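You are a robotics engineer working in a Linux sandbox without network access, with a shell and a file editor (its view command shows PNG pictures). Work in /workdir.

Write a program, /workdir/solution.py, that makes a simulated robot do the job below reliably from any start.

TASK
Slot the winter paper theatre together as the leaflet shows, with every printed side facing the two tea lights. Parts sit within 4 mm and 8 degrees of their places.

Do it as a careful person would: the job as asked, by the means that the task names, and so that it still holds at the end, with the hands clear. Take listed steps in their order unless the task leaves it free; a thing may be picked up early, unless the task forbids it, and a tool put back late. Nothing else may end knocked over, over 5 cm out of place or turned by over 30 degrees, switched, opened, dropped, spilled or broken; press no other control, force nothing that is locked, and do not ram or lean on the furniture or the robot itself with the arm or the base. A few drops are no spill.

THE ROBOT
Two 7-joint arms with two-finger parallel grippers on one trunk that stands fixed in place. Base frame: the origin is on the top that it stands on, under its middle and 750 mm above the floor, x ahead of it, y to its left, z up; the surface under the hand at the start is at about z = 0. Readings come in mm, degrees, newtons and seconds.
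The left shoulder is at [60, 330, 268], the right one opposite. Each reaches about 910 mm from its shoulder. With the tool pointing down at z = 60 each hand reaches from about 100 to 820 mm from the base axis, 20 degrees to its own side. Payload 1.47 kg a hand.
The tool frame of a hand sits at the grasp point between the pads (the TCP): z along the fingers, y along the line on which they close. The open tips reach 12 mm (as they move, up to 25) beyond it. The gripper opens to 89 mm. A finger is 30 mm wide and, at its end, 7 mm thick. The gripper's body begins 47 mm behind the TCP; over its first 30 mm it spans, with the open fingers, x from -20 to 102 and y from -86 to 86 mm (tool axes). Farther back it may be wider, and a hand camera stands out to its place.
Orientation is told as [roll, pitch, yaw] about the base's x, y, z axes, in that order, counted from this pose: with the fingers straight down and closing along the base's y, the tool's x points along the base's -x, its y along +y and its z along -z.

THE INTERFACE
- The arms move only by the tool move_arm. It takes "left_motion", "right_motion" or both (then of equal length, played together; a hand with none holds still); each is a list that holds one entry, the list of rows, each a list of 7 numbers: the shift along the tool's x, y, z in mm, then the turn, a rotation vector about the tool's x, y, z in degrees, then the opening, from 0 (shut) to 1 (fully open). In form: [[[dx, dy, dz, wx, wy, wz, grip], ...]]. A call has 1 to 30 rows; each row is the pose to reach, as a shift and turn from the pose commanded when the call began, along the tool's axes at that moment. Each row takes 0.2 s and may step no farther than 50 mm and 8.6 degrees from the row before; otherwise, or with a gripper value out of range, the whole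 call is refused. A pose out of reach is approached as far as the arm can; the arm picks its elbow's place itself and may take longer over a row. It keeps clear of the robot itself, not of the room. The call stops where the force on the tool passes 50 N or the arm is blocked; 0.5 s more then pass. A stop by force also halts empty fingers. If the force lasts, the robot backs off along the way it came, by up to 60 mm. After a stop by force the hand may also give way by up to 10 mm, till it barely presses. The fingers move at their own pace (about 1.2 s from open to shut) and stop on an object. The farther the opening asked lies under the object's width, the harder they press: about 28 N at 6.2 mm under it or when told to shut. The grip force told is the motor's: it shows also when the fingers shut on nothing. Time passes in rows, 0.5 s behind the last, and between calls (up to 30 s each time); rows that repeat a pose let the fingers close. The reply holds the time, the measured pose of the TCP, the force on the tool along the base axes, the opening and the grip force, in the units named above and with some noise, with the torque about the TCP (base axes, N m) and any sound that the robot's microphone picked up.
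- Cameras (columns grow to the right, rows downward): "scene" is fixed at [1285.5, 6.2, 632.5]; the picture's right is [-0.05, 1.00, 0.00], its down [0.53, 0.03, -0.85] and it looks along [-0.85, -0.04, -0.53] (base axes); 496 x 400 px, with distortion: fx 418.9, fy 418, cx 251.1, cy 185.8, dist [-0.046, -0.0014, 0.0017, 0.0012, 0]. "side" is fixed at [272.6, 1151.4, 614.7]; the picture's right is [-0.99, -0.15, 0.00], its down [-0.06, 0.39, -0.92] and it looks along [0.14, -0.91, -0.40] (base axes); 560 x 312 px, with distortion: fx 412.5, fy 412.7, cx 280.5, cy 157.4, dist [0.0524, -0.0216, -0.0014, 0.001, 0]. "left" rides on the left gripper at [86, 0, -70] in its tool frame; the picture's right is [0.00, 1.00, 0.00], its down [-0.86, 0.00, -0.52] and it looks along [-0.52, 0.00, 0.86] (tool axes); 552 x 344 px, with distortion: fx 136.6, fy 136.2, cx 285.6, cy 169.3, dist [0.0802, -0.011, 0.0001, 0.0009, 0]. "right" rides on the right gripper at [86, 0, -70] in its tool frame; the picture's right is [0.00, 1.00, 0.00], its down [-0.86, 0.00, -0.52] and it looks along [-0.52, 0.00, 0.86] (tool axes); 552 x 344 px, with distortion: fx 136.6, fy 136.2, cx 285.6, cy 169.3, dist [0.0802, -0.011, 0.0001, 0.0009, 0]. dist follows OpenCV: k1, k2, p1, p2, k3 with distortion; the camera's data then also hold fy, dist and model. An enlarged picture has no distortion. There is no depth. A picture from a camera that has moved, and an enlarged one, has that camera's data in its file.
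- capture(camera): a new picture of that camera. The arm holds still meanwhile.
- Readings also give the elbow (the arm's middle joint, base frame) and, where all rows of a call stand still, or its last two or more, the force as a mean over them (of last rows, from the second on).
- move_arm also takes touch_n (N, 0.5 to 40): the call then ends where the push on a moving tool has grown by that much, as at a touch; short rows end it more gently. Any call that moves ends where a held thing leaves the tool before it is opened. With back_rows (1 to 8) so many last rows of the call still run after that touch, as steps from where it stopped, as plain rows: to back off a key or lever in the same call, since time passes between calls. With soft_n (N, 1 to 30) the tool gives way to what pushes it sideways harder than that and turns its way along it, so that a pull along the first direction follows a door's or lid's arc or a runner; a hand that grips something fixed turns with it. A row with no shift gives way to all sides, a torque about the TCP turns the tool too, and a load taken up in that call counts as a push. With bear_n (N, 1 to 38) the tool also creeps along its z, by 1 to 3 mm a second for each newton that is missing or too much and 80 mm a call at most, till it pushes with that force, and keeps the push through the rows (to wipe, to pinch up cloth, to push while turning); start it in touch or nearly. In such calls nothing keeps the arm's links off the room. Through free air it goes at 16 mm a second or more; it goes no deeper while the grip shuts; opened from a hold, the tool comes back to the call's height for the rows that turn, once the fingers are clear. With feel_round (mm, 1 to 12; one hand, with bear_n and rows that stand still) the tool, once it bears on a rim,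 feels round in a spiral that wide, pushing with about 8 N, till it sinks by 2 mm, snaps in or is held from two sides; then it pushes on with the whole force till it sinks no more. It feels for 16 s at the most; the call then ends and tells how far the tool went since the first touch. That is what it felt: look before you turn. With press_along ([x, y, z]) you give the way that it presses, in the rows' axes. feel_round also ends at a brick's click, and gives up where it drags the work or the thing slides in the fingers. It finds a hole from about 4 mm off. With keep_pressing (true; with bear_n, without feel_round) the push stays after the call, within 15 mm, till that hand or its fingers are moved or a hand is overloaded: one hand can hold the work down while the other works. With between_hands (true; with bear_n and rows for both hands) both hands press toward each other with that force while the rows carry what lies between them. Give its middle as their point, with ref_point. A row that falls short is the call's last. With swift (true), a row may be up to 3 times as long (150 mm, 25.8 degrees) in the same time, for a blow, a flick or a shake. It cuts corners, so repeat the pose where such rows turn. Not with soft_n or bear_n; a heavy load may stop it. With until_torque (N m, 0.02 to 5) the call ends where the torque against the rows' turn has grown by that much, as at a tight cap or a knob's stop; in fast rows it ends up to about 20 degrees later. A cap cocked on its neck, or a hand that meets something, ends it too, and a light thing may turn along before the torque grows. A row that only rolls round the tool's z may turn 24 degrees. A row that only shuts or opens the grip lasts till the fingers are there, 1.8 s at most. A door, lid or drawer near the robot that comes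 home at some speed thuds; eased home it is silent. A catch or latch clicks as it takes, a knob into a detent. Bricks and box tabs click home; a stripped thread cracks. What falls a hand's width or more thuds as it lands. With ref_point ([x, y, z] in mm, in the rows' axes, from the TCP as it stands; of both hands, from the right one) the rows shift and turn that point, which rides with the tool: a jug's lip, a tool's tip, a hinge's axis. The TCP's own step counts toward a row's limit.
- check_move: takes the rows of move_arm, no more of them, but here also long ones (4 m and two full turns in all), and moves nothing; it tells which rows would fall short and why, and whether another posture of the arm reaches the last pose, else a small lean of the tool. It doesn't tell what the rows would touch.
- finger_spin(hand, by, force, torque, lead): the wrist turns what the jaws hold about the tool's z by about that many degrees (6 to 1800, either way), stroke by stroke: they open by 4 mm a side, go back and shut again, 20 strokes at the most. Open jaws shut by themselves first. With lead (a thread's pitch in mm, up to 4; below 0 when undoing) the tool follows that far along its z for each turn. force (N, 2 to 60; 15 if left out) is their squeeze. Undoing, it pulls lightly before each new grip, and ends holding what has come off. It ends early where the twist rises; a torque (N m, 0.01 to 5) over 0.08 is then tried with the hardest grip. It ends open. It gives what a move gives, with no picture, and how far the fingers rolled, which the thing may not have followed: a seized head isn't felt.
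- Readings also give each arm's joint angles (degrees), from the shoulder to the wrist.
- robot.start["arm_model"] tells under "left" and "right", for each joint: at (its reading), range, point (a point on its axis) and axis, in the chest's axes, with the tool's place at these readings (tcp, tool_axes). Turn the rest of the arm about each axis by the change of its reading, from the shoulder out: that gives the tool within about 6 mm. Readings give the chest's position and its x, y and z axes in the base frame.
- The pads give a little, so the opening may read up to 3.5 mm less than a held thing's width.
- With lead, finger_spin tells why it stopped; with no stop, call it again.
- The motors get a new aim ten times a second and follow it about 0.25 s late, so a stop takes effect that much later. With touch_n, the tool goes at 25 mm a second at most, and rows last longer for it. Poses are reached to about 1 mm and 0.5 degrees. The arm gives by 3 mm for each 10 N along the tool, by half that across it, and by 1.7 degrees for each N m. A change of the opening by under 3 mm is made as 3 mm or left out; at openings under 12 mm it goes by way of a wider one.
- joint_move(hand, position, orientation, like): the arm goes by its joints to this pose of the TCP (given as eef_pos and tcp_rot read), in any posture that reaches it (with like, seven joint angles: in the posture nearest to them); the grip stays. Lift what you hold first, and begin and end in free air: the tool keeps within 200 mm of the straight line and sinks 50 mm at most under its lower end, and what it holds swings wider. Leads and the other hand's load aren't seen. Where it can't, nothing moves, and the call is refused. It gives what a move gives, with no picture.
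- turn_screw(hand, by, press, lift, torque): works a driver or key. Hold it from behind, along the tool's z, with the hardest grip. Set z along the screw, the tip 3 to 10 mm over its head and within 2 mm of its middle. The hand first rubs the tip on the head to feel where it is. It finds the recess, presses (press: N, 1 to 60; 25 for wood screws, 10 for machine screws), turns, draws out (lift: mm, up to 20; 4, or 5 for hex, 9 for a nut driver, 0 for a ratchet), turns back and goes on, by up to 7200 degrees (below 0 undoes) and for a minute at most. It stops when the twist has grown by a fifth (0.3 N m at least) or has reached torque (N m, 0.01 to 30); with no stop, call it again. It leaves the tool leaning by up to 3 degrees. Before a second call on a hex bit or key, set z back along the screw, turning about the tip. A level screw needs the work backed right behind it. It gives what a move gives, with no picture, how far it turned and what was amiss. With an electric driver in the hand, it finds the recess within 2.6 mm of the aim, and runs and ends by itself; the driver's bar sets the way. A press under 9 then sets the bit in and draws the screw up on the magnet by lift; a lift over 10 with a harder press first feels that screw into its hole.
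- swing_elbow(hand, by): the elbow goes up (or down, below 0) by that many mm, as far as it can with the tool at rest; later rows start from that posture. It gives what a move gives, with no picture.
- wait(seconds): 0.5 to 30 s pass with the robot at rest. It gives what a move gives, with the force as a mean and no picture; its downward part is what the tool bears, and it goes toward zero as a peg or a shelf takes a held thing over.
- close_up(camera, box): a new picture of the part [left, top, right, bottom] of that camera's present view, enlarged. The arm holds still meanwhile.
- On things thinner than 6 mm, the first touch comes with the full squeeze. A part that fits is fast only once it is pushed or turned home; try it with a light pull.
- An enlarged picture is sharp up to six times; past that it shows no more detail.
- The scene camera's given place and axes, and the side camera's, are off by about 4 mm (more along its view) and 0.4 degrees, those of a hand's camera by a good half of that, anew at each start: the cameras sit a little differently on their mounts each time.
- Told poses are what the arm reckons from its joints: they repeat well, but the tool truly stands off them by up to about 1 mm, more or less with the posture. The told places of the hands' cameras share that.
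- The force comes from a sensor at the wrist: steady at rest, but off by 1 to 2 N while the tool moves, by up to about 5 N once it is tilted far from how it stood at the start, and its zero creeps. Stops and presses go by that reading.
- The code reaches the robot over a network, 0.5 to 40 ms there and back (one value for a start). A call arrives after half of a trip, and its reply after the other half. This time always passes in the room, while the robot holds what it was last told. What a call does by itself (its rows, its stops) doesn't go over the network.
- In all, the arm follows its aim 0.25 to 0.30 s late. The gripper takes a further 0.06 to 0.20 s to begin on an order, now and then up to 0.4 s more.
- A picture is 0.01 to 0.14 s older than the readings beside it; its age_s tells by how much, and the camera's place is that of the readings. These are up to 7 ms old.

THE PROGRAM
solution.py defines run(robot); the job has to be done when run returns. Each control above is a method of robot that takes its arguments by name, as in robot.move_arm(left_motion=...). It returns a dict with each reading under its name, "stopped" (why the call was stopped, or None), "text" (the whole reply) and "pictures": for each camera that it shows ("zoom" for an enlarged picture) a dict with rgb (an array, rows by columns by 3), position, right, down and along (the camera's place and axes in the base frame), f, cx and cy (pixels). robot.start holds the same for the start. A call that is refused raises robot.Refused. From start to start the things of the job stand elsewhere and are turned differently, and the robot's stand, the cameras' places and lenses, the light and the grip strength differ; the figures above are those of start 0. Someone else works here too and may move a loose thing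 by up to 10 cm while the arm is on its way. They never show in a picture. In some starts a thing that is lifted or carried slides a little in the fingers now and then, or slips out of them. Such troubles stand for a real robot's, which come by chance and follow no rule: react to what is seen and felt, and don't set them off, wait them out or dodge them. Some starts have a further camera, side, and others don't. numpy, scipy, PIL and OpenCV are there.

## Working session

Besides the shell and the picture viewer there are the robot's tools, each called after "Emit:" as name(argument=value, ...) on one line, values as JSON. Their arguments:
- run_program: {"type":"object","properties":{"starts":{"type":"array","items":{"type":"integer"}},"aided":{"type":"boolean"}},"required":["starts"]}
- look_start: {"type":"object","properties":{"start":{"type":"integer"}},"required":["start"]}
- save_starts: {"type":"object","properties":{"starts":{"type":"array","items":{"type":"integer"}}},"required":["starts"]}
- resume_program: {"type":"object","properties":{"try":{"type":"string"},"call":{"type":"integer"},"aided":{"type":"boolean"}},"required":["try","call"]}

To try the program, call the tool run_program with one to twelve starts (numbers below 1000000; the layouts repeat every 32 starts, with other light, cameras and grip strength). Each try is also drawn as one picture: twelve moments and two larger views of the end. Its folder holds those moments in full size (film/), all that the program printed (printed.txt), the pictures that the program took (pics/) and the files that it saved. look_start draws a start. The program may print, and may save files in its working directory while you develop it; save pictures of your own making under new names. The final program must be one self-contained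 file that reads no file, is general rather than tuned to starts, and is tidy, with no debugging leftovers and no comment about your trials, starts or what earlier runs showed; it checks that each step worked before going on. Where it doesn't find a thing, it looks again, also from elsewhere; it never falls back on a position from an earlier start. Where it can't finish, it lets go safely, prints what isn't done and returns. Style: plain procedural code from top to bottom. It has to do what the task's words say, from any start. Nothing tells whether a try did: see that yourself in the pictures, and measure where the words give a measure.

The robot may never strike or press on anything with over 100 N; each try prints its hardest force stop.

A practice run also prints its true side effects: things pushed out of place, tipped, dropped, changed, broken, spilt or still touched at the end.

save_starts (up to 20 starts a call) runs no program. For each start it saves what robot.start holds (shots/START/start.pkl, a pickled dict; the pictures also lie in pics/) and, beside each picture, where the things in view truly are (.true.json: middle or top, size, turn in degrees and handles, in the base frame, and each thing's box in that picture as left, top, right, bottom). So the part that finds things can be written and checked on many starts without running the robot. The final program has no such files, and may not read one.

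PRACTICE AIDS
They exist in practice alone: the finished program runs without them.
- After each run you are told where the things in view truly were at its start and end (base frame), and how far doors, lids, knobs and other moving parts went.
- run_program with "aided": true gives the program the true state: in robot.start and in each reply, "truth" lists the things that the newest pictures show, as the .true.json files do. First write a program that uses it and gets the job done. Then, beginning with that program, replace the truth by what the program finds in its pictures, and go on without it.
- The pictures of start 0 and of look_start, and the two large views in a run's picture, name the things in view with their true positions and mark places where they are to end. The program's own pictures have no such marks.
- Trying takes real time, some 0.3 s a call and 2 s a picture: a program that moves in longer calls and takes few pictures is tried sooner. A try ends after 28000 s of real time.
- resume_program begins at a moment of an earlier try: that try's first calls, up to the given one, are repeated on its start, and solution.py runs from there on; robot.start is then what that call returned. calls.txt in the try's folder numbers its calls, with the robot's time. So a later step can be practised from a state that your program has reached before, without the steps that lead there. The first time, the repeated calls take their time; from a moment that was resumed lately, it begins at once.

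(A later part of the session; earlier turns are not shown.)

```bash
cd /workdir && for s in 195 202; do echo "=== $s"; grep -v -E "leans|\[ (near|placed|lifted)|lowered|gripped|deliver|bore|swayed" runs/051_start$s/log.txt | cut -c1-190 | tail -60; done
```

```text
=== 195
 694    fallen first tea light 42 [510. 143.  11.] 131 0.44
 694    stand up first tea light 7.0 [ -21.    0.    0.   -0. -112.   -0.] 52.0 panel rack
 710    measure panel rack [ 0.28 -1.42 -0.12  0.25] z 0.39 0.5 373 373
 712    measure panel rack [ 6.29  0.89  0.45 -0.16] z 0.84 0.45 293 293
 721    measure panel rack [-6.1  -0.25 -0.29 -0.02] z 0.55 0.43 364 364
 722    measure first tea light [-7.39 -1.24 -0.  ] 0.28 48
 722    NOT IN PLACE first tea light
 725    light first tea light [ 469. -354.    3.] 0.26
 728    light first tea light [ 513. -587.    3.] 0.24
 731    light first tea light [ 596. -585.    3.] 0.23
 736    light first tea light [592. 138.   3.] 0.12
 739    light first tea light [458. 473.   3.] 0.13
 742    light first tea light [445. 479.   3.] 0.12
 745    light first tea light [504.  99.   3.] 0.38
 748    light first tea light [481. 102.   3.] 0.27
 751    light first tea light [680. -82.   3.] 0.26
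 756    light first tea light [ 469. -354.    3.] 0.19
 759    light first tea light [ 470. -357.    3.] 0.26
 762    light first tea light [ 468. -355.    3.] 0.2
 774    fallen first tea light 130 [ 465. -361.   32.] 92 1.5
 786    fallen first tea light 42 [ 466. -361.   33.] 92 1.53
 786    stand up first tea light 11.0 [-19.   0.  17.   0. -68.   0.] 96.0 panel rack
 796    measure panel rack [-0.23 -0.26  0.32 -0.02] z 0.87 0.23 290 290
 799    recognise panel rack [ 0.  2. -1.] 0.72
 799    measure panel rack [ 0.03  0.47  0.51 -0.13] z 1.06 0.97 390 390
 802    measure panel rack [ 0.13 -1.13 -0.09 -0.06] z 0.97 0.32 290 290
 804    measure panel rack [ 0.57 -0.9  -0.14 -0.12] z 0.92 0.14 297 297
 813    measure panel rack [ 0.24 -0.8  -0.19 -0.03] z 0.87 0.24 261 261
 814    measure first tea light [ 1.66 -5.72 -0.  ] 0.78 48
 814    NOT IN PLACE first tea light
 817    light first tea light [ 466. -384.    3.] 0.74
 817 first tea light right merit 28 grasp [ -0. -12.  35.  16. -16.  89.]
 821    measure first tea light [-0.48  1.06 -0.01] 0.83 48
 823    measure first tea light [ 0.52 -0.17  0.03] 0.8 48
 835    measure stage [-0.05  0.45 -0.06  0.04] z 0.17 0.95 226 226
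 838    measure stage [-0.08  0.83  0.21  0.01] z 0.38 0.95 187 187
 849    measure stage [ 2.97  2.84 -0.42  0.13] z -0.04 0.96 226 226
 850    measure first tea light [-0.93  0.49  0.05] 0.83 48
 850 == second tea light call 850 t 1475.8
 850 second tea light left merit 28 grasp [ -0. -12.  35.  16. -16.  89.]
 857    measure second tea light [-0.74  1.42 -0.28] 0.69 48
 859    measure second tea light [ 0.16  0.29 -0.03] 0.82 48
 867 INJECT second tea light [572. 181. 134.]
 869 Slipped out of the fingers: the second tea light.
 873    light second tea light [573. 147.   3.] 0.68
 873 second tea light left merit 28 grasp [ -0. -12.  35.  16. -16.  89.]
 877    measure second tea light [-0.29 -0.99  0.03] 0.89 48
 879    measure second tea light [ 0.2   0.11 -0.01] 0.85 48
 891    measure stage [-0.62 -0.16 -0.24 -0.12] z -0.28 0.97 223 223
 894    measure stage [-0.6   0.62  0.48 -0.  ] z 0.2 0.86 273 273
 903    measure stage [ 0.33 -0.35 -0.41  0.01] z -0.2 0.97 223 223
 904    measure second tea light [-0.19  0.32  0.22] 0.83 48
 911    measure stage [ 0.59 -0.29  0.39  0.05] z 0.19 0.96 148 148
 913    measure stage [-0.15  0.03  0.05  0.06] z 0.23 0.96 148 148
 915    lean moon crest [0.5 0. ] 0.63
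 923    measure stage [-0.12 -0.05  0.03 -0.09] z 0.26 0.95 169 169
 925    measure stage [-0.08 -0.1  -0.05 -0.05] z 0.22 0.96 169 169
 927    lean star crest [0. 0.] 0.41
 928 The theatre is put together.
 932 FINALE t 1602.4 calls 932 seen 15 worst 1.4 odd {} []
=== 202
 917 first tea light right merit 15 grasp [ -0. -12.  34.  12. -12.  89.]
 921    measure first tea light [-0.29 -0.65  0.04] 0.87 48
 923    measure first tea light [-0.04 -0.32  0.01] 0.83 48
 927 Slipped out of the fingers: the first tea light.
 947    fallen first tea light 130 [ 474. -159.   32.] 0 1.47
 962    fallen first tea light 42 [ 474. -159.   32.] 0 1.45
 962    stand up first tea light 7.0 [ 0.  0. 29.  0.  0.  0.] 99.0 panel rack
 973    measure panel rack [ 1.59 -0.4   0.43 -0.08] z 0.51 0.97 296 296
 975    measure panel rack [ 0.28 -0.24 -0.13  0.  ] z 0.37 0.9 259 259
 984    measure panel rack [-0.41 -0.1   0.08  0.  ] z 0.45 0.97 298 298
 985    measure first tea light [ 0.17 -1.13  0.01] 0.89 48
 985 first tea light right merit 15 grasp [ -0. -12.  34.  12. -12.  89.]
 993    measure panel rack [-0.42 -0.1   0.66 -0.2 ] z 1.11 0.94 209 209
 995    measure panel rack [-0.28  0.09  0.04 -0.02] z 1.15 0.84 198 198
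1007    measure stage [-0.01  0.19 -0.07  0.1 ] z 0.19 0.96 193 193
1010    measure stage [-0.31  0.91  0.25  0.07] z 0.44 0.92 162 162
1019    measure stage [ 0.43 -1.   -0.26 -0.08] z 0.18 0.96 193 193
1020    measure first tea light [-0.36  0.94 -0.16] 0.8 48
1020 == second tea light call 1020 t 1955.9
1020 second tea light left merit 27 grasp [ -0. -12.  35.  16. -16.  89.]
1027    measure second tea light [-1.5   1.16 -0.38] 0.84 48
1029    measure second tea light [ 0.05 -0.12 -0.01] 0.83 48
1037 INJECT second tea light [547. 314.  92.]
1039 Slipped out of the fingers: the second tea light.
1043    light second tea light [566. 328.   3.] 0.26
1046    light second tea light [566. 327.   3.] 0.29
1049    light second tea light [566. 327.   3.] 0.27
1052    light second tea light [565. 330.   3.] 0.23
1055    light second tea light [566. 328.   3.] 0.25
1058    light second tea light [567. 329.   3.] 0.14
1061    light second tea light [655. 111.   3.] 0.27
1064    light second tea light [248. 130.   3.] 0.32
1070    light second tea light [261. 144.   3.] 0.3
1073    light second tea light [287. 126.   3.] 0.14
1076    light second tea light [ 628. -434.    3.] 0.23
1079    light second tea light [ 693. -436.    3.] 0.23
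1093    fallen second tea light 130 [567. 324.  17.] 80 0.82
1105    fallen second tea light 42 [569. 324.  17.] 79 0.85
1105    stand up second tea light 10.0 [21.  0. 15.  0. 75.  0.] 64.0 panel rack
1118    measure panel rack [ 0.1  -0.6  -0.65  0.11] z 0.5 0.86 129 129
1120    measure panel rack [-0.11 -0.32 -0.31  0.03] z 0.19 0.95 128 128
1132    measure panel rack [ 0.55 -0.17  0.4  -0.06] z 0.59 0.92 147 147
1133    measure second tea light [-1.62 -3.79  0.  ] 0.13 48
1133    NOT IN PLACE second tea light
1142    light second tea light [555. -42.   3.] 0.73
1142 second tea light left merit 27 grasp [ -0. -12.  35.  16. -16.  89.]
1150    measure second tea light [ 1.11 -0.53  0.01] 0.83 48
1152    measure second tea light [ 0.17 -0.18 -0.  ] 0.83 48
1161    measure stage [-0.12  0.76 -0.51  0.24] z -0.33 0.96 224 224
1164    measure stage [-0.4   0.59  0.   -0.03] z -0.33 0.74 274 274
1175    measure stage [-2.75  1.69 -0.08 -0.32] z -0.41 0.96 223 223
1176    measure second tea light [-0.69 -1.    0.43] 0.83 48
1180    measure stage [ 0.92 -0.92  0.57  0.02] z 0.16 0.94 149 149
1182    measure stage [ 0.16  0.04 -0.28 -0.07] z -0.12 0.96 148 148
1184    lean moon crest [0. 0.] 0.61
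1189    measure stage [-0.51  0.48  0.12  0.06] z 0.0 0.96 169 169
1191    measure stage [ 0.04 -0.45 -0.2  -0.1 ] z -0.2 0.95 169 169
1193    lean star crest [0.5 0. ] 0.32
1194 The theatre is put together.
1197 FINALE t 2272.9 calls 1197 seen 15 worst 1.5 odd {} []
```

Emit:
run_program(starts=[300,301,302,303,304,305,306,307,308,309,310,311])

```text
start 300: the program ran to its end; ended at 890 s after 524 calls; force stops 0; side effects: none; picture: runs/052_start300/film.png
truly, at the start (base frame, mm): theatre stage middle [474.0, -206.0, 9.0], turned -177.0 degrees; curtain panel middle [549.0, -578.0, 61.0], turned 83.0 degrees; icicle panel middle [631.0, -588.0, 61.0], turned 83.0 degrees; forest panel middle [512.0, -574.0, 61.0], turned 83.0 degrees; hill panel middle [591.0, -583.0, 61.0], turned 83.0 degrees; night sky panel middle [472.0, -569.0, 61.0], turned 83.0 degrees; card cottage middle [514.0, 50.0, 37.0], turned 90.0 degrees; card deer middle [514.0, 118.0, 34.0], turned 90.0 degrees; card fox middle [569.0, 88.0, 29.0], turned 90.0 degrees; card snowman middle [569.0, 150.0, 34.0], turned 90.0 degrees; card sleigh middle [569.0, 21.0, 23.0], turned 90.0 degrees; notched comb middle [565.0, -463.0, 20.0], turned 173.0 degrees; battery tea light middle [468.0, 217.0, 23.0], turned -142.0 degrees; notched comb middle [570.0, -426.0, 20.0], turned 173.0 degrees; battery tea light middle [356.0, 52.0, 18.0], turned 37.0 degrees; star crest middle [459.0, 85.0, 28.0], turned 90.0 degrees
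truly, at the end (base frame, mm): theatre stage middle [474.0, -210.0, 9.0], turned -177.0 degrees; curtain panel middle [472.0, -175.0, 62.0], turned -177.0 degrees; icicle panel middle [473.0, -205.0, 62.0], turned -177.0 degrees; forest panel middle [474.0, -235.0, 62.0], turned -177.0 degrees; hill panel middle [476.0, -265.0, 62.0], turned -177.0 degrees; night sky panel middle [477.0, -295.0, 62.0], turned -177.0 degrees; card cottage middle [455.0, -281.0, 38.0], turned -177.0 degrees; card deer middle [493.0, -250.0, 35.0], turned -177.0 degrees; card fox middle [445.0, -222.0, 30.0], turned -177.0 degrees; card snowman middle [513.0, -188.0, 35.0], turned -177.0 degrees; card sleigh middle [469.0, -141.0, 24.0], turned -177.0 degrees; notched comb middle [411.0, -238.0, 117.0], turned -87.0 degrees; battery tea light middle [532.0, -138.0, 30.0], turned -30.0 degrees; notched comb middle [538.0, -232.0, 117.0], turned -87.0 degrees; battery tea light middle [409.0, -144.0, 30.0], turned 38.0 degrees; star crest middle [471.0, -175.0, 143.0], turned -177.0 degrees
The theatre is put together.

start 301: the program ran to its end; ended at 1618 s after 899 calls; force stops 0; side effects: none; picture: runs/052_start301/film.png
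truly, at the start (base frame, mm): theatre stage middle [513.0, -234.0, 9.0], turned 12.0 degrees; curtain panel middle [541.0, -599.0, 61.0], turned 85.0 degrees; icicle panel middle [623.0, -607.0, 61.0], turned 85.0 degrees; forest panel middle [503.0, -595.0, 61.0], turned 85.0 degrees; hill panel middle [583.0, -603.0, 61.0], turned 85.0 degrees; night sky panel middle [463.0, -591.0, 61.0], turned 85.0 degrees; card cottage middle [514.0, 50.0, 37.0], turned 90.0 degrees; card deer middle [514.0, 118.0, 34.0], turned 90.0 degrees; card fox middle [569.0, 88.0, 29.0], turned 90.0 degrees; card snowman middle [569.0, 150.0, 34.0], turned 90.0 degrees; card sleigh middle [569.0, 21.0, 23.0], turned 90.0 degrees; notched comb middle [554.0, -483.0, 20.0], turned 175.0 degrees; battery tea light middle [345.0, 70.0, 18.0], turned 167.0 degrees; notched comb middle [558.0, -446.0, 20.0], turned 175.0 degrees; battery tea light middle [635.0, 207.0, 23.0], turned 30.0 degrees; star crest middle [459.0, 85.0, 28.0], turned 90.0 degrees
truly, at the end (base frame, mm): theatre stage middle [513.0, -231.0, 9.0], turned 13.0 degrees; curtain panel middle [520.0, -266.0, 62.0], turned 13.0 degrees; icicle panel middle [514.0, -236.0, 62.0], turned 13.0 degrees; forest panel middle [507.0, -207.0, 62.0], turned 13.0 degrees; hill panel middle [501.0, -178.0, 62.0], turned 13.0 degrees; night sky panel middle [494.0, -149.0, 62.0], turned 13.0 degrees; card cottage middle [519.0, -158.0, 38.0], turned 13.0 degrees; card deer middle [487.0, -196.0, 35.0], turned 13.0 degrees; card fox middle [539.0, -215.0, 30.0], turned 13.0 degrees; card snowman middle [478.0, -260.0, 35.0], turned 13.0 degrees; card sleigh middle [529.0, -299.0, 24.0], turned 13.0 degrees; notched comb middle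 [570.0, -193.0, 117.0], turned 102.0 degrees; battery tea light middle [589.0, -286.0, 30.0], turned 1.0 degrees; notched comb middle [445.0, -221.0, 117.0], turned 102.0 degrees; battery tea light middle [468.0, -313.0, 30.0], turned 43.0 degrees; star crest middle [520.0, -266.0, 143.0], turned 13.0 degrees
Slipped out of the fingers: the sleigh.
The theatre is put together.

start 302: the program ran to its end; ended at 922 s after 536 calls; force stops 0; side effects: none; picture: runs/052_start302/film.png
truly, at the start (base frame, mm): theatre stage middle [499.0, -235.0, 9.0], turned -168.0 degrees; curtain panel middle [542.0, -596.0, 61.0], turned 86.0 degrees; icicle panel middle [625.0, -601.0, 61.0], turned 86.0 degrees; forest panel middle [505.0, -593.0, 61.0], turned 86.0 degrees; hill panel middle [585.0, -598.0, 61.0], turned 86.0 degrees; night sky panel middle [465.0, -590.0, 61.0], turned 86.0 degrees; card cottage middle [514.0, 50.0, 37.0], turned 90.0 degrees; card deer middle [514.0, 118.0, 34.0], turned 90.0 degrees; card fox middle [569.0, 88.0, 29.0], turned 90.0 degrees; card snowman middle [569.0, 150.0, 34.0], turned 90.0 degrees; card sleigh middle [569.0, 21.0, 23.0], turned 90.0 degrees; notched comb middle [553.0, -479.0, 20.0], turned 176.0 degrees; battery tea light middle [639.0, 30.0, 23.0], turned 90.0 degrees; notched comb middle [555.0, -442.0, 20.0], turned 176.0 degrees; battery tea light middle [479.0, 218.0, 23.0], turned -116.0 degrees; star crest middle [459.0, 85.0, 28.0], turned 90.0 degrees
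truly, at the end (base frame, mm): theatre stage middle [493.0, -238.0, 9.0], turned -168.0 degrees; curtain panel middle [485.0, -204.0, 62.0], turned -168.0 degrees; icicle panel middle [491.0, -233.0, 62.0], turned -168.0 degrees; forest panel middle [497.0, -262.0, 62.0], turned -168.0 degrees; hill panel middle [503.0, -292.0, 62.0], turned -168.0 degrees; night sky panel middle [510.0, -321.0, 62.0], turned -168.0 degrees; card cottage middle [485.0, -311.0, 38.0], turned -168.0 degrees; card deer middle [518.0, -274.0, 35.0], turned -168.0 degrees; card fox middle [466.0, -254.0, 30.0], turned -168.0 degrees; card snowman middle [528.0, -211.0, 35.0], turned -168.0 degrees; card sleigh middle [478.0, -170.0, 24.0], turned -169.0 degrees; notched comb middle [435.0, -275.0, 117.0], turned 102.0 degrees; battery tea light middle [539.0, -157.0, 30.0], turned 53.0 degrees; notched comb middle [560.0, -250.0, 117.0], turned -78.0 degrees; battery tea light middle [418.0, -182.0, 30.0], turned -32.0 degrees; star crest middle [486.0, -203.0, 143.0], turned -169.0 degrees
Slipped out of the fingers: the first tea light.
The theatre is put together.

start 303: the program ran to its end; ended at 1304 s after 680 calls; force stops 0; side effects: none; picture: runs/052_start303/film.png
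truly, at the start (base frame, mm): theatre stage middle [420.0, -61.0, 9.0], turned -40.0 degrees; curtain panel middle [733.0, -289.0, 61.0], turned 131.0 degrees; icicle panel middle [795.0, -234.0, 61.0], turned 131.0 degrees; forest panel middle [705.0, -313.0, 61.0], turned 131.0 degrees; hill panel middle [765.0, -261.0, 61.0], turned 131.0 degrees; night sky panel middle [675.0, -340.0, 61.0], turned 131.0 degrees; card cottage middle [257.0, 116.0, 37.0], turned 135.0 degrees; card deer middle [209.0, 164.0, 34.0], turned 135.0 degrees; card fox middle [269.0, 182.0, 29.0], turned 135.0 degrees; card snowman middle [226.0, 226.0, 34.0], turned 135.0 degrees; card sleigh middle [317.0, 134.0, 23.0], turned 135.0 degrees; notched comb middle [657.0, -199.0, 20.0], turned -139.0 degrees; battery tea light middle [256.0, 287.0, 23.0], turned 124.0 degrees; notched comb middle [633.0, -172.0, 20.0], turned -139.0 degrees; battery tea light middle [62.0, 73.0, 18.0], turned -34.0 degrees; star crest middle [194.0, 102.0, 28.0], turned 135.0 degrees
truly, at the end (base frame, mm): theatre stage middle [438.0, -39.0, 9.0], turned -40.0 degrees; curtain panel middle [416.0, -65.0, 62.0], turned -40.0 degrees; icicle panel middle [435.0, -43.0, 62.0], turned -40.0 degrees; forest panel middle [455.0, -20.0, 62.0], turned -40.0 degrees; hill panel middle [474.0, 3.0, 62.0], turned -40.0 degrees; night sky panel middle [494.0, 26.0, 62.0], turned -40.0 degrees; card cottage middle [501.0, 0.0, 38.0], turned -40.0 degrees; card deer middle [451.0, 3.0, 35.0], turned -40.0 degrees; card fox middle [468.0, -50.0, 30.0], turned -40.0 degrees; card snowman middle [395.0, -28.0, 35.0], turned -40.0 degrees; card sleigh middle [394.0, -92.0, 24.0], turned -41.0 degrees; notched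 comb middle [503.0, -61.0, 117.0], turned -130.0 degrees; battery tea light middle [441.0, -132.0, 30.0], turned 39.0 degrees; notched comb middle [406.0, 22.0, 117.0], turned -130.0 degrees; battery tea light middle [346.0, -52.0, 30.0], turned 115.0 degrees; star crest middle [416.0, -66.0, 143.0], turned -40.0 degrees
The theatre is put together.

start 304: the program ran to its end; ended at 4293 s after 1611 calls; force stops 0; side effects: none; picture: runs/052_start304/film.png
truly, at the start (base frame, mm): theatre stage middle [528.0, -208.0, 9.0], turned 91.0 degrees; curtain panel middle [543.0, -546.0, 61.0], turned 85.0 degrees; icicle panel middle [625.0, -553.0, 61.0], turned 85.0 degrees; forest panel middle [505.0, -542.0, 61.0], turned 85.0 degrees; hill panel middle [585.0, -550.0, 61.0], turned 85.0 degrees; night sky panel middle [466.0, -539.0, 61.0], turned 85.0 degrees; card cottage middle [514.0, 50.0, 37.0], turned 90.0 degrees; card deer middle [514.0, 118.0, 34.0], turned 90.0 degrees; card fox middle [569.0, 88.0, 29.0], turned 90.0 degrees; card snowman middle [569.0, 150.0, 34.0], turned 90.0 degrees; card sleigh middle [569.0, 21.0, 23.0], turned 90.0 degrees; notched comb middle [556.0, -429.0, 20.0], turned 175.0 degrees; battery tea light middle [639.0, 30.0, 23.0], turned 90.0 degrees; notched comb middle [559.0, -393.0, 20.0], turned 175.0 degrees; battery tea light middle [668.0, 199.0, 23.0], turned 82.0 degrees; star crest middle [459.0, 85.0, 28.0], turned 90.0 degrees
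truly, at the end (base frame, mm): theatre stage middle [624.0, -210.0, 9.0], turned 96.0 degrees; curtain panel middle [661.0, -213.0, 68.0], turned 96.0 degrees; icicle panel middle [629.0, -210.0, 62.0], turned 96.0 degrees; forest panel middle [597.0, -214.0, 62.0], turned 96.0 degrees; hill panel middle [567.0, -217.0, 62.0], turned 96.0 degrees; night sky panel middle [537.0, -220.0, 62.0], turned 96.0 degrees; card cottage middle [551.0, -196.0, 38.0], turned 96.0 degrees; card deer middle [586.0, -232.0, 35.0], turned 96.0 degrees; card fox middle [610.0, -182.0, 30.0], turned 96.0 degrees; card snowman middle [648.0, -248.0, 35.0], turned 96.0 degrees; card sleigh middle [570.0, 21.0, 23.0], turned 90.0 degrees; notched comb middle [546.0, -430.0, 20.0], turned 172.0 degrees; battery tea light middle [640.0, 30.0, 23.0], turned 90.0 degrees; notched comb middle [450.0, -533.0, 20.0], turned -98.0 degrees; battery tea light middle [668.0, 199.0, 23.0], turned 82.0 degrees; star crest middle [460.0, 85.0, 28.0], turned 90.0 degrees
Stopped: the first comb does not go into its place. Not yet in place: first comb, second comb, moon crest, star crest, sleigh, first tea light, second tea light.

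start 305: the program ran to its end; ended at 984 s after 541 calls; force stops 0; side effects: none; picture: runs/052_start305/film.png
truly, at the start (base frame, mm): theatre stage middle [511.0, -236.0, 9.0], turned -56.0 degrees; curtain panel middle [551.0, -608.0, 61.0], turned 85.0 degrees; icicle panel middle [633.0, -616.0, 61.0], turned 85.0 degrees; forest panel middle [513.0, -604.0, 61.0], turned 85.0 degrees; hill panel middle [593.0, -612.0, 61.0], turned 85.0 degrees; night sky panel middle [473.0, -601.0, 61.0], turned 85.0 degrees; card cottage middle [514.0, 50.0, 37.0], turned 90.0 degrees; card deer middle [514.0, 118.0, 34.0], turned 90.0 degrees; card fox middle [569.0, 88.0, 29.0], turned 90.0 degrees; card snowman middle [569.0, 150.0, 34.0], turned 90.0 degrees; card sleigh middle [569.0, 21.0, 23.0], turned 90.0 degrees; notched comb middle [564.0, -492.0, 20.0], turned 175.0 degrees; battery tea light middle [611.0, 41.0, 23.0], turned 96.0 degrees; notched comb middle [568.0, -455.0, 20.0], turned 175.0 degrees; battery tea light middle [657.0, 124.0, 23.0], turned 85.0 degrees; star crest middle [459.0, 85.0, 28.0], turned 90.0 degrees
truly, at the end (base frame, mm): theatre stage middle [534.0, -205.0, 9.0], turned -55.0 degrees; curtain panel middle [505.0, -225.0, 62.0], turned -55.0 degrees; icicle panel middle [529.0, -207.0, 62.0], turned -55.0 degrees; forest panel middle [554.0, -190.0, 62.0], turned -55.0 degrees; hill panel middle [578.0, -173.0, 62.0], turned -55.0 degrees; night sky panel middle [603.0, -156.0, 62.0], turned -55.0 degrees; card cottage middle [604.0, -182.0, 38.0], turned -55.0 degrees; card deer middle [556.0, -167.0, 35.0], turned -55.0 degrees; card fox middle [559.0, -223.0, 30.0], turned -55.0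 degrees; card snowman middle [494.0, -183.0, 35.0], turned -55.0 degrees; card sleigh middle [477.0, -245.0, 24.0], turned -55.0 degrees; notched comb middle [591.0, -243.0, 117.0], turned -145.0 degrees; battery tea light middle [511.0, -296.0, 30.0], turned -175.0 degrees; notched comb middle [518.0, -138.0, 117.0], turned -145.0 degrees; battery tea light middle [441.0, -194.0, 30.0], turned 66.0 degrees; star crest middle [505.0, -224.0, 143.0], turned -55.0 degrees
The theatre is put together.

start 306: the program ran to its end; ended at 841 s after 494 calls; force stops 0; side effects: none; picture: runs/052_start306/film.png
truly, at the start (base frame, mm): theatre stage middle [533.0, -25.0, 9.0], turned 159.0 degrees; curtain panel middle [552.0, -407.0, 61.0], turned 95.0 degrees; icicle panel middle [635.0, -399.0, 61.0], turned 95.0 degrees; forest panel middle [515.0, -410.0, 61.0], turned 95.0 degrees; hill panel middle [595.0, -403.0, 61.0], turned 95.0 degrees; night sky panel middle [475.0, -414.0, 61.0], turned 95.0 degrees; card cottage middle [514.0, 250.0, 37.0], turned 90.0 degrees; card deer middle [514.0, 318.0, 34.0], turned 90.0 degrees; card fox middle [569.0, 288.0, 29.0], turned 90.0 degrees; card snowman middle [569.0, 350.0, 34.0], turned 90.0 degrees; card sleigh middle [569.0, 221.0, 23.0], turned 90.0 degrees; notched comb middle [544.0, -290.0, 20.0], turned -175.0 degrees; battery tea light middle [485.0, 412.0, 23.0], turned -5.0 degrees; notched comb middle [541.0, -253.0, 20.0], turned -175.0 degrees; battery tea light middle [341.0, 333.0, 18.0], turned 60.0 degrees; star crest middle [459.0, 285.0, 28.0], turned 90.0 degrees
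truly, at the end (base frame, mm): theatre stage middle [533.0, -26.0, 9.0], turned 159.0 degrees; curtain panel middle [546.0, 7.0, 62.0], turned 159.0 degrees; icicle panel middle [535.0, -21.0, 62.0], turned 159.0 degrees; forest panel middle [525.0, -49.0, 62.0], turned 159.0 degrees; hill panel middle [514.0, -77.0, 62.0], turned 159.0 degrees; night sky panel middle [503.0, -105.0, 62.0], turned 159.0 degrees; card cottage middle [488.0, -83.0, 38.0], turned 159.0 degrees; card deer middle [536.0, -69.0, 35.0], turned 159.0 degrees; card fox middle [503.0, -24.0, 30.0], turned 159.0 degrees; card snowman middle [578.0, -21.0, 35.0], turned 159.0 degrees; card sleigh middle [557.0, 40.0, 24.0], turned 158.0 degrees; notched comb middle [465.0, -26.0, 117.0], turned -111.0 degrees; battery tea light middle [500.0, 62.0, 30.0], turned 117.0 degrees; notched comb middle [584.0, -72.0, 117.0], turned -111.0 degrees; battery tea light middle [616.0, 17.0, 30.0], turned 94.0 degrees; star crest middle [546.0, 7.0, 143.0], turned 159.0 degrees
The theatre is put together.

start 307: the program ran to its end; ended at 896 s after 508 calls; force stops 0; side effects: none; picture: runs/052_start307/film.png
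truly, at the start (base frame, mm): theatre stage middle [553.0, -251.0, 9.0], turned 179.0 degrees; curtain panel middle [539.0, -597.0, 61.0], turned 91.0 degrees; icicle panel middle [621.0, -595.0, 61.0], turned 91.0 degrees; forest panel middle [501.0, -597.0, 61.0], turned 91.0 degrees; hill panel middle [581.0, -596.0, 61.0], turned 91.0 degrees; night sky panel middle [461.0, -598.0, 61.0], turned 91.0 degrees; card cottage middle [493.0, 58.0, 37.0], turned 89.0 degrees; card deer middle [495.0, 126.0, 34.0], turned 89.0 degrees; card fox middle [549.0, 95.0, 29.0], turned 89.0 degrees; card snowman middle [551.0, 157.0, 34.0], turned 89.0 degrees; card sleigh middle [547.0, 28.0, 23.0], turned 89.0 degrees; notched comb middle [539.0, -480.0, 20.0], turned -179.0 degrees; battery tea light middle [617.0, 35.0, 23.0], turned 89.0 degrees; notched comb middle [538.0, -443.0, 20.0], turned -179.0 degrees; battery tea light middle [618.0, 205.0, 23.0], turned 175.0 degrees; star crest middle [439.0, 94.0, 28.0], turned 89.0 degrees
truly, at the end (base frame, mm): theatre stage middle [556.0, -249.0, 9.0], turned 179.0 degrees; curtain panel middle [556.0, -214.0, 62.0], turned 179.0 degrees; icicle panel middle [556.0, -244.0, 62.0], turned 179.0 degrees; forest panel middle [556.0, -274.0, 62.0], turned 179.0 degrees; hill panel middle [555.0, -304.0, 62.0], turned 179.0 degrees; night sky panel middle [555.0, -334.0, 62.0], turned 179.0 degrees; card cottage middle [532.0, -319.0, 38.0], turned 179.0 degrees; card deer middle [573.0, -289.0, 35.0], turned 179.0 degrees; card fox middle [526.0, -259.0, 30.0], turned 179.0 degrees; card snowman middle [596.0, -230.0, 35.0], turned 179.0 degrees; card sleigh middle [556.0, -179.0, 24.0], turned 179.0 degrees;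 notched comb middle [492.0, -273.0, 117.0], turned -91.0 degrees; battery tea light middle [495.0, -179.0, 30.0], turned -73.0 degrees; notched comb middle [620.0, -275.0, 117.0], turned -91.0 degrees; battery tea light middle [618.0, -181.0, 30.0], turned -113.0 degrees; star crest middle [557.0, -214.0, 143.0], turned 179.0 degrees
The theatre is put together.

start 308: the program ran to its end; ended at 912 s after 530 calls; force stops 0; side effects: none; picture: runs/052_start308/film.png
truly, at the start (base frame, mm): theatre stage middle [442.0, -73.0, 9.0], turned 163.0 degrees; curtain panel middle [720.0, -299.0, 61.0], turned 140.0 degrees; icicle panel middle [773.0, -236.0, 61.0], turned 140.0 degrees; forest panel middle [695.0, -328.0, 61.0], turned 140.0 degrees; hill panel middle [747.0, -267.0, 61.0], turned 140.0 degrees; night sky panel middle [669.0, -358.0, 61.0], turned 140.0 degrees; card cottage middle [257.0, 105.0, 37.0], turned 137.0 degrees; card deer middle [207.0, 151.0, 34.0], turned 137.0 degrees; card fox middle [266.0, 171.0, 29.0], turned 137.0 degrees; card snowman middle [221.0, 213.0, 34.0], turned 137.0 degrees; card sleigh middle [315.0, 125.0, 23.0], turned 137.0 degrees; notched comb middle [632.0, -221.0, 20.0], turned -130.0 degrees; battery tea light middle [137.0, 206.0, 23.0], turned 127.0 degrees; notched comb middle [604.0, -197.0, 20.0], turned -130.0 degrees; battery tea light middle [227.0, 301.0, 23.0], turned -108.0 degrees; star crest middle [194.0, 88.0, 28.0], turned 137.0 degrees
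truly, at the end (base frame, mm): theatre stage middle [441.0, -75.0, 9.0], turned 163.0 degrees; curtain panel middle [452.0, -41.0, 62.0], turned 163.0 degrees; icicle panel middle [443.0, -70.0, 62.0], turned 163.0 degrees; forest panel middle [434.0, -98.0, 62.0], turned 163.0 degrees; hill panel middle [425.0, -127.0, 62.0], turned 163.0 degrees; night sky panel middle [416.0, -156.0, 62.0], turned 163.0 degrees; card cottage middle [400.0, -135.0, 38.0], turned 162.0 degrees; card deer middle [447.0, -118.0, 35.0], turned 163.0 degrees; card fox middle [410.0, -75.0, 30.0], turned 162.0 degrees; card snowman middle [486.0, -67.0, 35.0], turned 163.0 degrees; card sleigh middle [461.0, -8.0, 24.0], turned 163.0 degrees; notched comb middle [373.0, -79.0, 117.0], turned -107.0 degrees; battery tea light middle [403.0, 10.0, 30.0], turned -118.0 degrees; notched comb middle [495.0, -118.0, 117.0], turned 73.0 degrees; battery tea light middle [521.0, -27.0, 30.0], turned -46.0 degrees; star crest middle [452.0, -41.0, 143.0], turned 162.0 degrees
The theatre is put together.

start 309: the program ran to its end; ended at 1794 s after 872 calls; force stops 0; side effects: none; picture: runs/052_start309/film.png
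truly, at the start (base frame, mm): theatre stage middle [507.0, -224.0, 9.0], turned -119.0 degrees; curtain panel middle [564.0, -565.0, 61.0], turned 94.0 degrees; icicle panel middle [647.0, -559.0, 61.0], turned 94.0 degrees; forest panel middle [527.0, -567.0, 61.0], turned 94.0 degrees; hill panel middle [607.0, -562.0, 61.0], turned 94.0 degrees; night sky panel middle [487.0, -570.0, 61.0], turned 94.0 degrees; card cottage middle [514.0, 50.0, 37.0], turned 90.0 degrees; card deer middle [514.0, 118.0, 34.0], turned 90.0 degrees; card fox middle [569.0, 88.0, 29.0], turned 90.0 degrees; card snowman middle [569.0, 150.0, 34.0], turned 90.0 degrees; card sleigh middle [569.0, 21.0, 23.0], turned 90.0 degrees; notched comb middle [559.0, -448.0, 20.0], turned -176.0 degrees; battery tea light middle [610.0, 182.0, 23.0], turned -138.0 degrees; notched comb middle [556.0, -411.0, 20.0], turned -176.0 degrees; battery tea light middle [344.0, 60.0, 18.0], turned 53.0 degrees; star crest middle [459.0, 85.0, 28.0], turned 90.0 degrees
truly, at the end (base frame, mm): theatre stage middle [527.0, -233.0, 9.0], turned -118.0 degrees; curtain panel middle [496.0, -217.0, 62.0], turned -118.0 degrees; icicle panel middle [522.0, -231.0, 62.0], turned -118.0 degrees; forest panel middle [549.0, -246.0, 62.0], turned -118.0 degrees; hill panel middle [575.0, -260.0, 62.0], turned -118.0 degrees; night sky panel middle [601.0, -274.0, 62.0], turned -118.0 degrees; card cottage middle [578.0, -286.0, 38.0], turned -118.0 degrees; card deer middle [571.0, -237.0, 35.0], turned -118.0 degrees; card fox middle [521.0, -264.0, 30.0], turned -118.0 degrees; card snowman middle [528.0, -189.0, 35.0], turned -118.0 degrees; card sleigh middle [465.0, -201.0, 24.0], turned -119.0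 degrees; notched comb middle [518.0, -302.0, 117.0], turned 152.0 degrees; battery tea light middle [494.0, -145.0, 30.0], turned 122.0 degrees; notched comb middle [579.0, -189.0, 117.0], turned -28.0 degrees; battery tea light middle [436.0, -255.0, 30.0], turned 169.0 degrees; star crest middle [496.0, -217.0, 143.0], turned -118.0 degrees
Slipped out of the fingers: the fox.
Slipped out of the fingers: the fox.
Slipped out of the fingers: the forest.
Slipped out of the fingers: the forest.
Slipped out of the fingers: the star crest.
The theatre is put together.

start 310: the program ran to its end; ended at 4997 s after 1830 calls; force stops 0; side effects: none; picture: runs/052_start310/film.png
truly, at the start (base frame, mm): theatre stage middle [481.0, -126.0, 9.0], turned -13.0 degrees; curtain panel middle [552.0, -472.0, 61.0], turned 86.0 degrees; icicle panel middle [635.0, -478.0, 61.0], turned 86.0 degrees; forest panel middle [515.0, -469.0, 61.0], turned 86.0 degrees; hill panel middle [595.0, -475.0, 61.0], turned 86.0 degrees; night sky panel middle [475.0, -466.0, 61.0], turned 86.0 degrees; card cottage middle [512.0, 146.0, 37.0], turned 88.0 degrees; card deer middle [514.0, 214.0, 34.0], turned 88.0 degrees; card fox middle [568.0, 183.0, 29.0], turned 88.0 degrees; card snowman middle [570.0, 244.0, 34.0], turned 88.0 degrees; card sleigh middle [566.0, 115.0, 23.0], turned 88.0 degrees; notched comb middle [564.0, -355.0, 20.0], turned 176.0 degrees; battery tea light middle [610.0, 177.0, 23.0], turned -154.0 degrees; notched comb middle [566.0, -318.0, 20.0], turned 176.0 degrees; battery tea light middle [588.0, 303.0, 23.0], turned -15.0 degrees; star crest middle [458.0, 183.0, 28.0], turned 88.0 degrees
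truly, at the end (base frame, mm): theatre stage middle [480.0, -132.0, 9.0], turned -14.0 degrees; curtain panel middle [474.0, -167.0, 68.0], turned -14.0 degrees; icicle panel middle [478.0, -137.0, 62.0], turned -14.0 degrees; forest panel middle [485.0, -108.0, 62.0], turned -14.0 degrees; hill panel middle [492.0, -79.0, 62.0], turned -14.0 degrees; night sky panel middle [499.0, -50.0, 62.0], turned -14.0 degrees; card cottage middle [517.0, -69.0, 38.0], turned -14.0 degrees; card deer middle [472.0, -89.0, 35.0], turned -14.0 degrees; card fox middle [510.0, -129.0, 30.0], turned -14.0 degrees; card snowman middle [436.0, -142.0, 35.0], turned -14.0 degrees; card sleigh middle [566.0, 115.0, 23.0], turned 88.0 degrees; notched comb middle [474.0, -462.0, 20.0], turned 85.0 degrees; battery tea light middle [610.0, 177.0, 23.0], turned -154.0 degrees; notched comb middle [422.0, -93.0, 117.0], turned 76.0 degrees; battery tea light middle [589.0, 303.0, 23.0], turned -15.0 degrees; star crest middle [459.0, 183.0, 28.0], turned 88.0 degrees
Stopped: the second comb does not go into its place. Not yet in place: second comb, moon crest, star crest, sleigh, first tea light, second tea light.

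start 311: the program ran to its end; ended at 888 s after 511 calls; force stops 0; side effects: none; picture: runs/052_start311/film.png
truly, at the start (base frame, mm): theatre stage middle [513.0, -32.0, 9.0], turned -64.0 degrees; curtain panel middle [541.0, -393.0, 61.0], turned 80.0 degrees; icicle panel middle [622.0, -408.0, 61.0], turned 80.0 degrees; forest panel middle [504.0, -387.0, 61.0], turned 80.0 degrees; hill panel middle [582.0, -401.0, 61.0], turned 80.0 degrees; night sky panel middle [464.0, -379.0, 61.0], turned 80.0 degrees; card cottage middle [514.0, 250.0, 37.0], turned 90.0 degrees; card deer middle [514.0, 318.0, 34.0], turned 90.0 degrees; card fox middle [569.0, 288.0, 29.0], turned 90.0 degrees; card snowman middle [569.0, 350.0, 34.0], turned 90.0 degrees; card sleigh middle [569.0, 221.0, 23.0], turned 90.0 degrees; notched comb middle [564.0, -279.0, 20.0], turned 170.0 degrees; battery tea light middle [665.0, 258.0, 23.0], turned -163.0 degrees; notched comb middle [571.0, -242.0, 20.0], turned 170.0 degrees; battery tea light middle [646.0, 337.0, 23.0], turned 65.0 degrees; star crest middle [459.0, 285.0, 28.0], turned 90.0 degrees
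truly, at the end (base frame, mm): theatre stage middle [512.0, -31.0, 9.0], turned -65.0 degrees; curtain panel middle [480.0, -45.0, 62.0], turned -65.0 degrees; icicle panel middle [507.0, -32.0, 62.0], turned -65.0 degrees; forest panel middle [534.0, -19.0, 62.0], turned -65.0 degrees; hill panel middle [561.0, -7.0, 62.0], turned -65.0 degrees; night sky panel middle [588.0, 6.0, 62.0], turned -65.0 degrees; card cottage middle [584.0, -20.0, 38.0], turned -65.0 degrees; card deer middle [540.0, 3.0, 35.0], turned -65.0 degrees; card fox middle [533.0, -53.0, 30.0], turned -65.0 degrees; card snowman middle [477.0, -3.0, 35.0], turned -65.0 degrees; card sleigh middle [449.0, -61.0, 24.0], turned -66.0 degrees; notched comb middle [561.0, -78.0, 117.0], turned -155.0 degrees; battery tea light middle [422.0, -4.0, 30.0], turned -66.0 degrees; notched comb middle [507.0, 38.0, 117.0], turned -155.0 degrees; battery tea light middle [475.0, -116.0, 30.0], turned 144.0 degrees; star crest middle [480.0, -46.0, 143.0], turned -65.0 degrees
The theatre is put together.
```

```bash
cd /workdir; ls runs/052_start304 runs/052_start304/film; head -5 runs/052_start304/calls.txt; wc -l runs/052_start304/calls.txt; ls runs/052_start304/pics | wc -l
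```

```text
runs/052_start304:
calls.txt
film
film.png
pics
printed.txt
solution.py

runs/052_start304/film:
00_0s.png
01_74s.png
02_213s.png
03_416s.png
04_714s.png
05_1087s.png
06_1492s.png
07_2274s.png
08_2656s.png
09_3107s.png
10_3828s.png
11_4293s.png
1 1.4 s move_arm
2 3.5 s move_arm
3 5.5 s move_arm
4 7.7 s move_arm
5 7.7 s capture
1611 runs/052_start304/calls.txt
526
```

View /workdir/runs/052_start310/film.png

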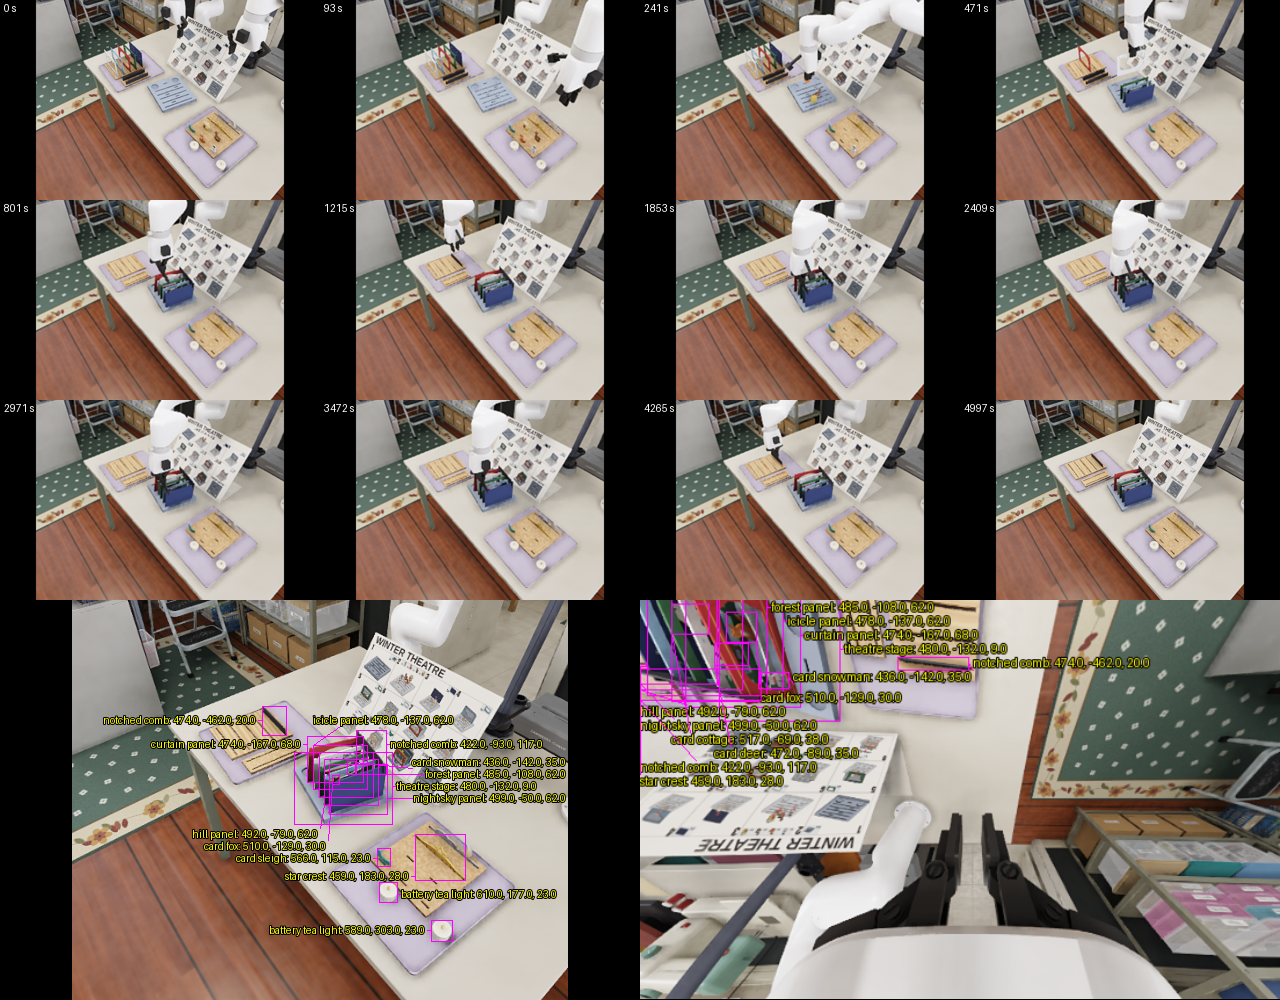

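```bash
cd /workdir && for d in runs/051_* runs/052_*; do echo $d $(stat -c %y $d/film.png | cut -c12-19) $(ls $d/pics | wc -l) $(wc -l < $d/calls.txt); done; ls runs/052_start310/pics | sed -n 1,200p | grep png | tr '\n' ' '; echo; awk '{print $1,$2,$4}' runs/052_start310/calls.txt | sed -n 270,400p | tr '\n' ';'
```

```text
runs/051_start195 00:00:00 578 927
runs/051_start198 00:00:00 466 788
runs/051_start202 00:00:00 666 1200
runs/051_start210 00:00:00 536 860
runs/051_start213 00:00:00 414 660
runs/051_start216 00:00:00 408 647
runs/052_start300 00:00:00 258 524
runs/052_start301 00:00:00 404 889
runs/052_start302 00:00:00 270 536
runs/052_start303 00:00:00 314 680
runs/052_start304 00:00:00 526 1611
runs/052_start305 00:00:00 262 541
runs/052_start306 00:00:00 256 494
runs/052_start307 00:00:00 256 507
runs/052_start308 00:00:00 268 530
runs/052_start309 00:00:00 362 869
runs/052_start310 00:00:00 568 1806
runs/052_start311 00:00:00 256 511
000_left.png 000_right.png 000_scene.png 000_side.png 006_scene.png 014_zoom.png 022_zoom.png 030_zoom.png 037_zoom.png 045_zoom.png 049_zoom.png 052_zoom.png 056_zoom.png 060_zoom.png 063_zoom.png 071_zoom.png 075_zoom.png 078_zoom.png 082_zoom.png 085_zoom.png 089_zoom.png 093_zoom.png 094_zoom.png 095_zoom.png 1003_zoom.png 1005_zoom.png 100_zoom.png 1013_zoom.png 1015_zoom.png 103_zoom.png 1040_zoom.png 1047_zoom.png 1049_zoom.png 1073_zoom.png 1081_zoom.png 1083_zoom.png 108_zoom.png 1107_zoom.png 110_zoom.png 1115_zoom.png 1117_zoom.png 1124_zoom.png 1125_zoom.png 1129_zoom.png 1131_zoom.png 1139_zoom.png 1141_zoom.png 1163_zoom.png 1171_zoom.png 1173_zoom.png 1181_zoom.png 1182_zoom.png 1186_zoom.png 1188_zoom.png 1197_zoom.png 1199_zoom.png 120_zoom.png 1221_zoom.png 1226_zoom.png 1228_zoom.png 122_zoom.png 1251_zoom.png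 1259_zoom.png 1261_zoom.png 1268_zoom.png 1269_zoom.png 1273_zoom.png 1275_zoom.png 1283_zoom.png 1285_zoom.png 129_zoom.png 1308_zoom.png 130_zoom.png 1313_zoom.png 1315_zoom.png 1337_zoom.png 1343_zoom.png 1345_zoom.png 135_zoom.png 1367_zoom.png 1375_zoom.png 1377_zoom.png 137_zoom.png 1385_zoom.png 1386_zoom.png 1390_zoom.png 1392_zoom.png 1401_zoom.png 1403_zoom.png 1426_zoom.png 1431_zoom.png 1433_zoom.png 1455_zoom.png 1461_zoom.png 1463_zoom.png 146_zoom.png 1485_zoom.png 1493_zoom.png 1495_zoom.png 149_zoom.png 
270 483.2 move_arm;271 488.5 move_arm;272 490.1 move_arm;273 492.9 move_arm;274 494.6 move_arm;275 496.6 move_arm;276 496.6 close_up;277 496.8 close_up;278 499.8 move_arm;279 502.0 joint_move;280 503.4 wait;281 503.4 close_up;282 509.5 move_arm;283 509.5 close_up;284 511.2 move_arm;285 513.3 move_arm;286 515.1 move_arm;287 516.6 move_arm;288 518.6 move_arm;289 522.3 joint_move;290 523.6 wait;291 523.7 close_up;292 529.3 move_arm;293 529.4 close_up;294 531.2 move_arm;295 535.7 move_arm;296 537.3 move_arm;297 540.1 move_arm;298 541.6 move_arm;299 543.6 move_arm;300 543.6 close_up;301 543.8 close_up;302 546.0 move_arm;303 547.7 joint_move;304 549.0 wait;305 549.0 close_up;306 551.7 move_arm;307 551.7 close_up;308 553.4 move_arm;309 555.2 move_arm;310 556.9 move_arm;311 558.7 move_arm;312 560.0 move_arm;313 561.4 joint_move;314 563.5 joint_move;315 565.7 joint_move;316 566.9 joint_move;317 568.2 wait;318 568.2 close_up;319 570.7 move_arm;320 570.7 close_up;321 572.6 move_arm;322 576.7 move_arm;323 582.0 move_arm;324 587.4 move_arm;325 592.7 move_arm;326 594.7 move_arm;327 596.5 move_arm;328 597.8 move_arm;329 597.9 close_up;330 598.0 close_up;331 600.1 move_arm;332 603.9 joint_move;333 605.2 wait;334 605.2 close_up;335 607.9 move_arm;336 607.9 close_up;337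 609.6 move_arm;338 611.1 move_arm;339 612.9 move_arm;340 614.6 move_arm;341 616.0 move_arm;342 617.1 joint_move;343 619.2 joint_move;344 621.2 joint_move;345 622.1 joint_move;346 623.5 wait;347 623.5 close_up;348 625.9 move_arm;349 626.0 close_up;350 627.6 move_arm;351 630.9 move_arm;352 636.2 move_arm;353 641.6 move_arm;354 647.0 move_arm;355 652.3 move_arm;356 657.7 move_arm;357 663.0 move_arm;358 668.4 move_arm;359 673.8 move_arm;360 679.1 move_arm;361 684.5 move_arm;362 689.9 move_arm;363 695.2 move_arm;364 697.0 move_arm;365 698.3 move_arm;366 700.5 move_arm;367 706.5 joint_move;368 707.9 wait;369 712.4 joint_move;370 713.7 wait;371 713.7 close_up;372 720.9 joint_move;373 722.2 wait;374 725.1 joint_move;375 726.5 wait;376 726.5 close_up;377 729.0 move_arm;378 729.0 close_up;379 730.6 move_arm;380 733.6 move_arm;381 739.0 move_arm;382 744.3 move_arm;383 749.7 move_arm;384 755.0 move_arm;385 760.4 move_arm;386 765.8 move_arm;387 771.1 move_arm;388 776.5 move_arm;389 781.8 move_arm;390 787.2 move_arm;391 792.5 move_arm;392 797.9 move_arm;393 799.5 move_arm;394 800.8 move_arm;395 802.0 move_arm;396 807.9 joint_move;397 809.2 wait;398 813.8 joint_move;399 815.1 wait;400 815.1 close_up;
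```

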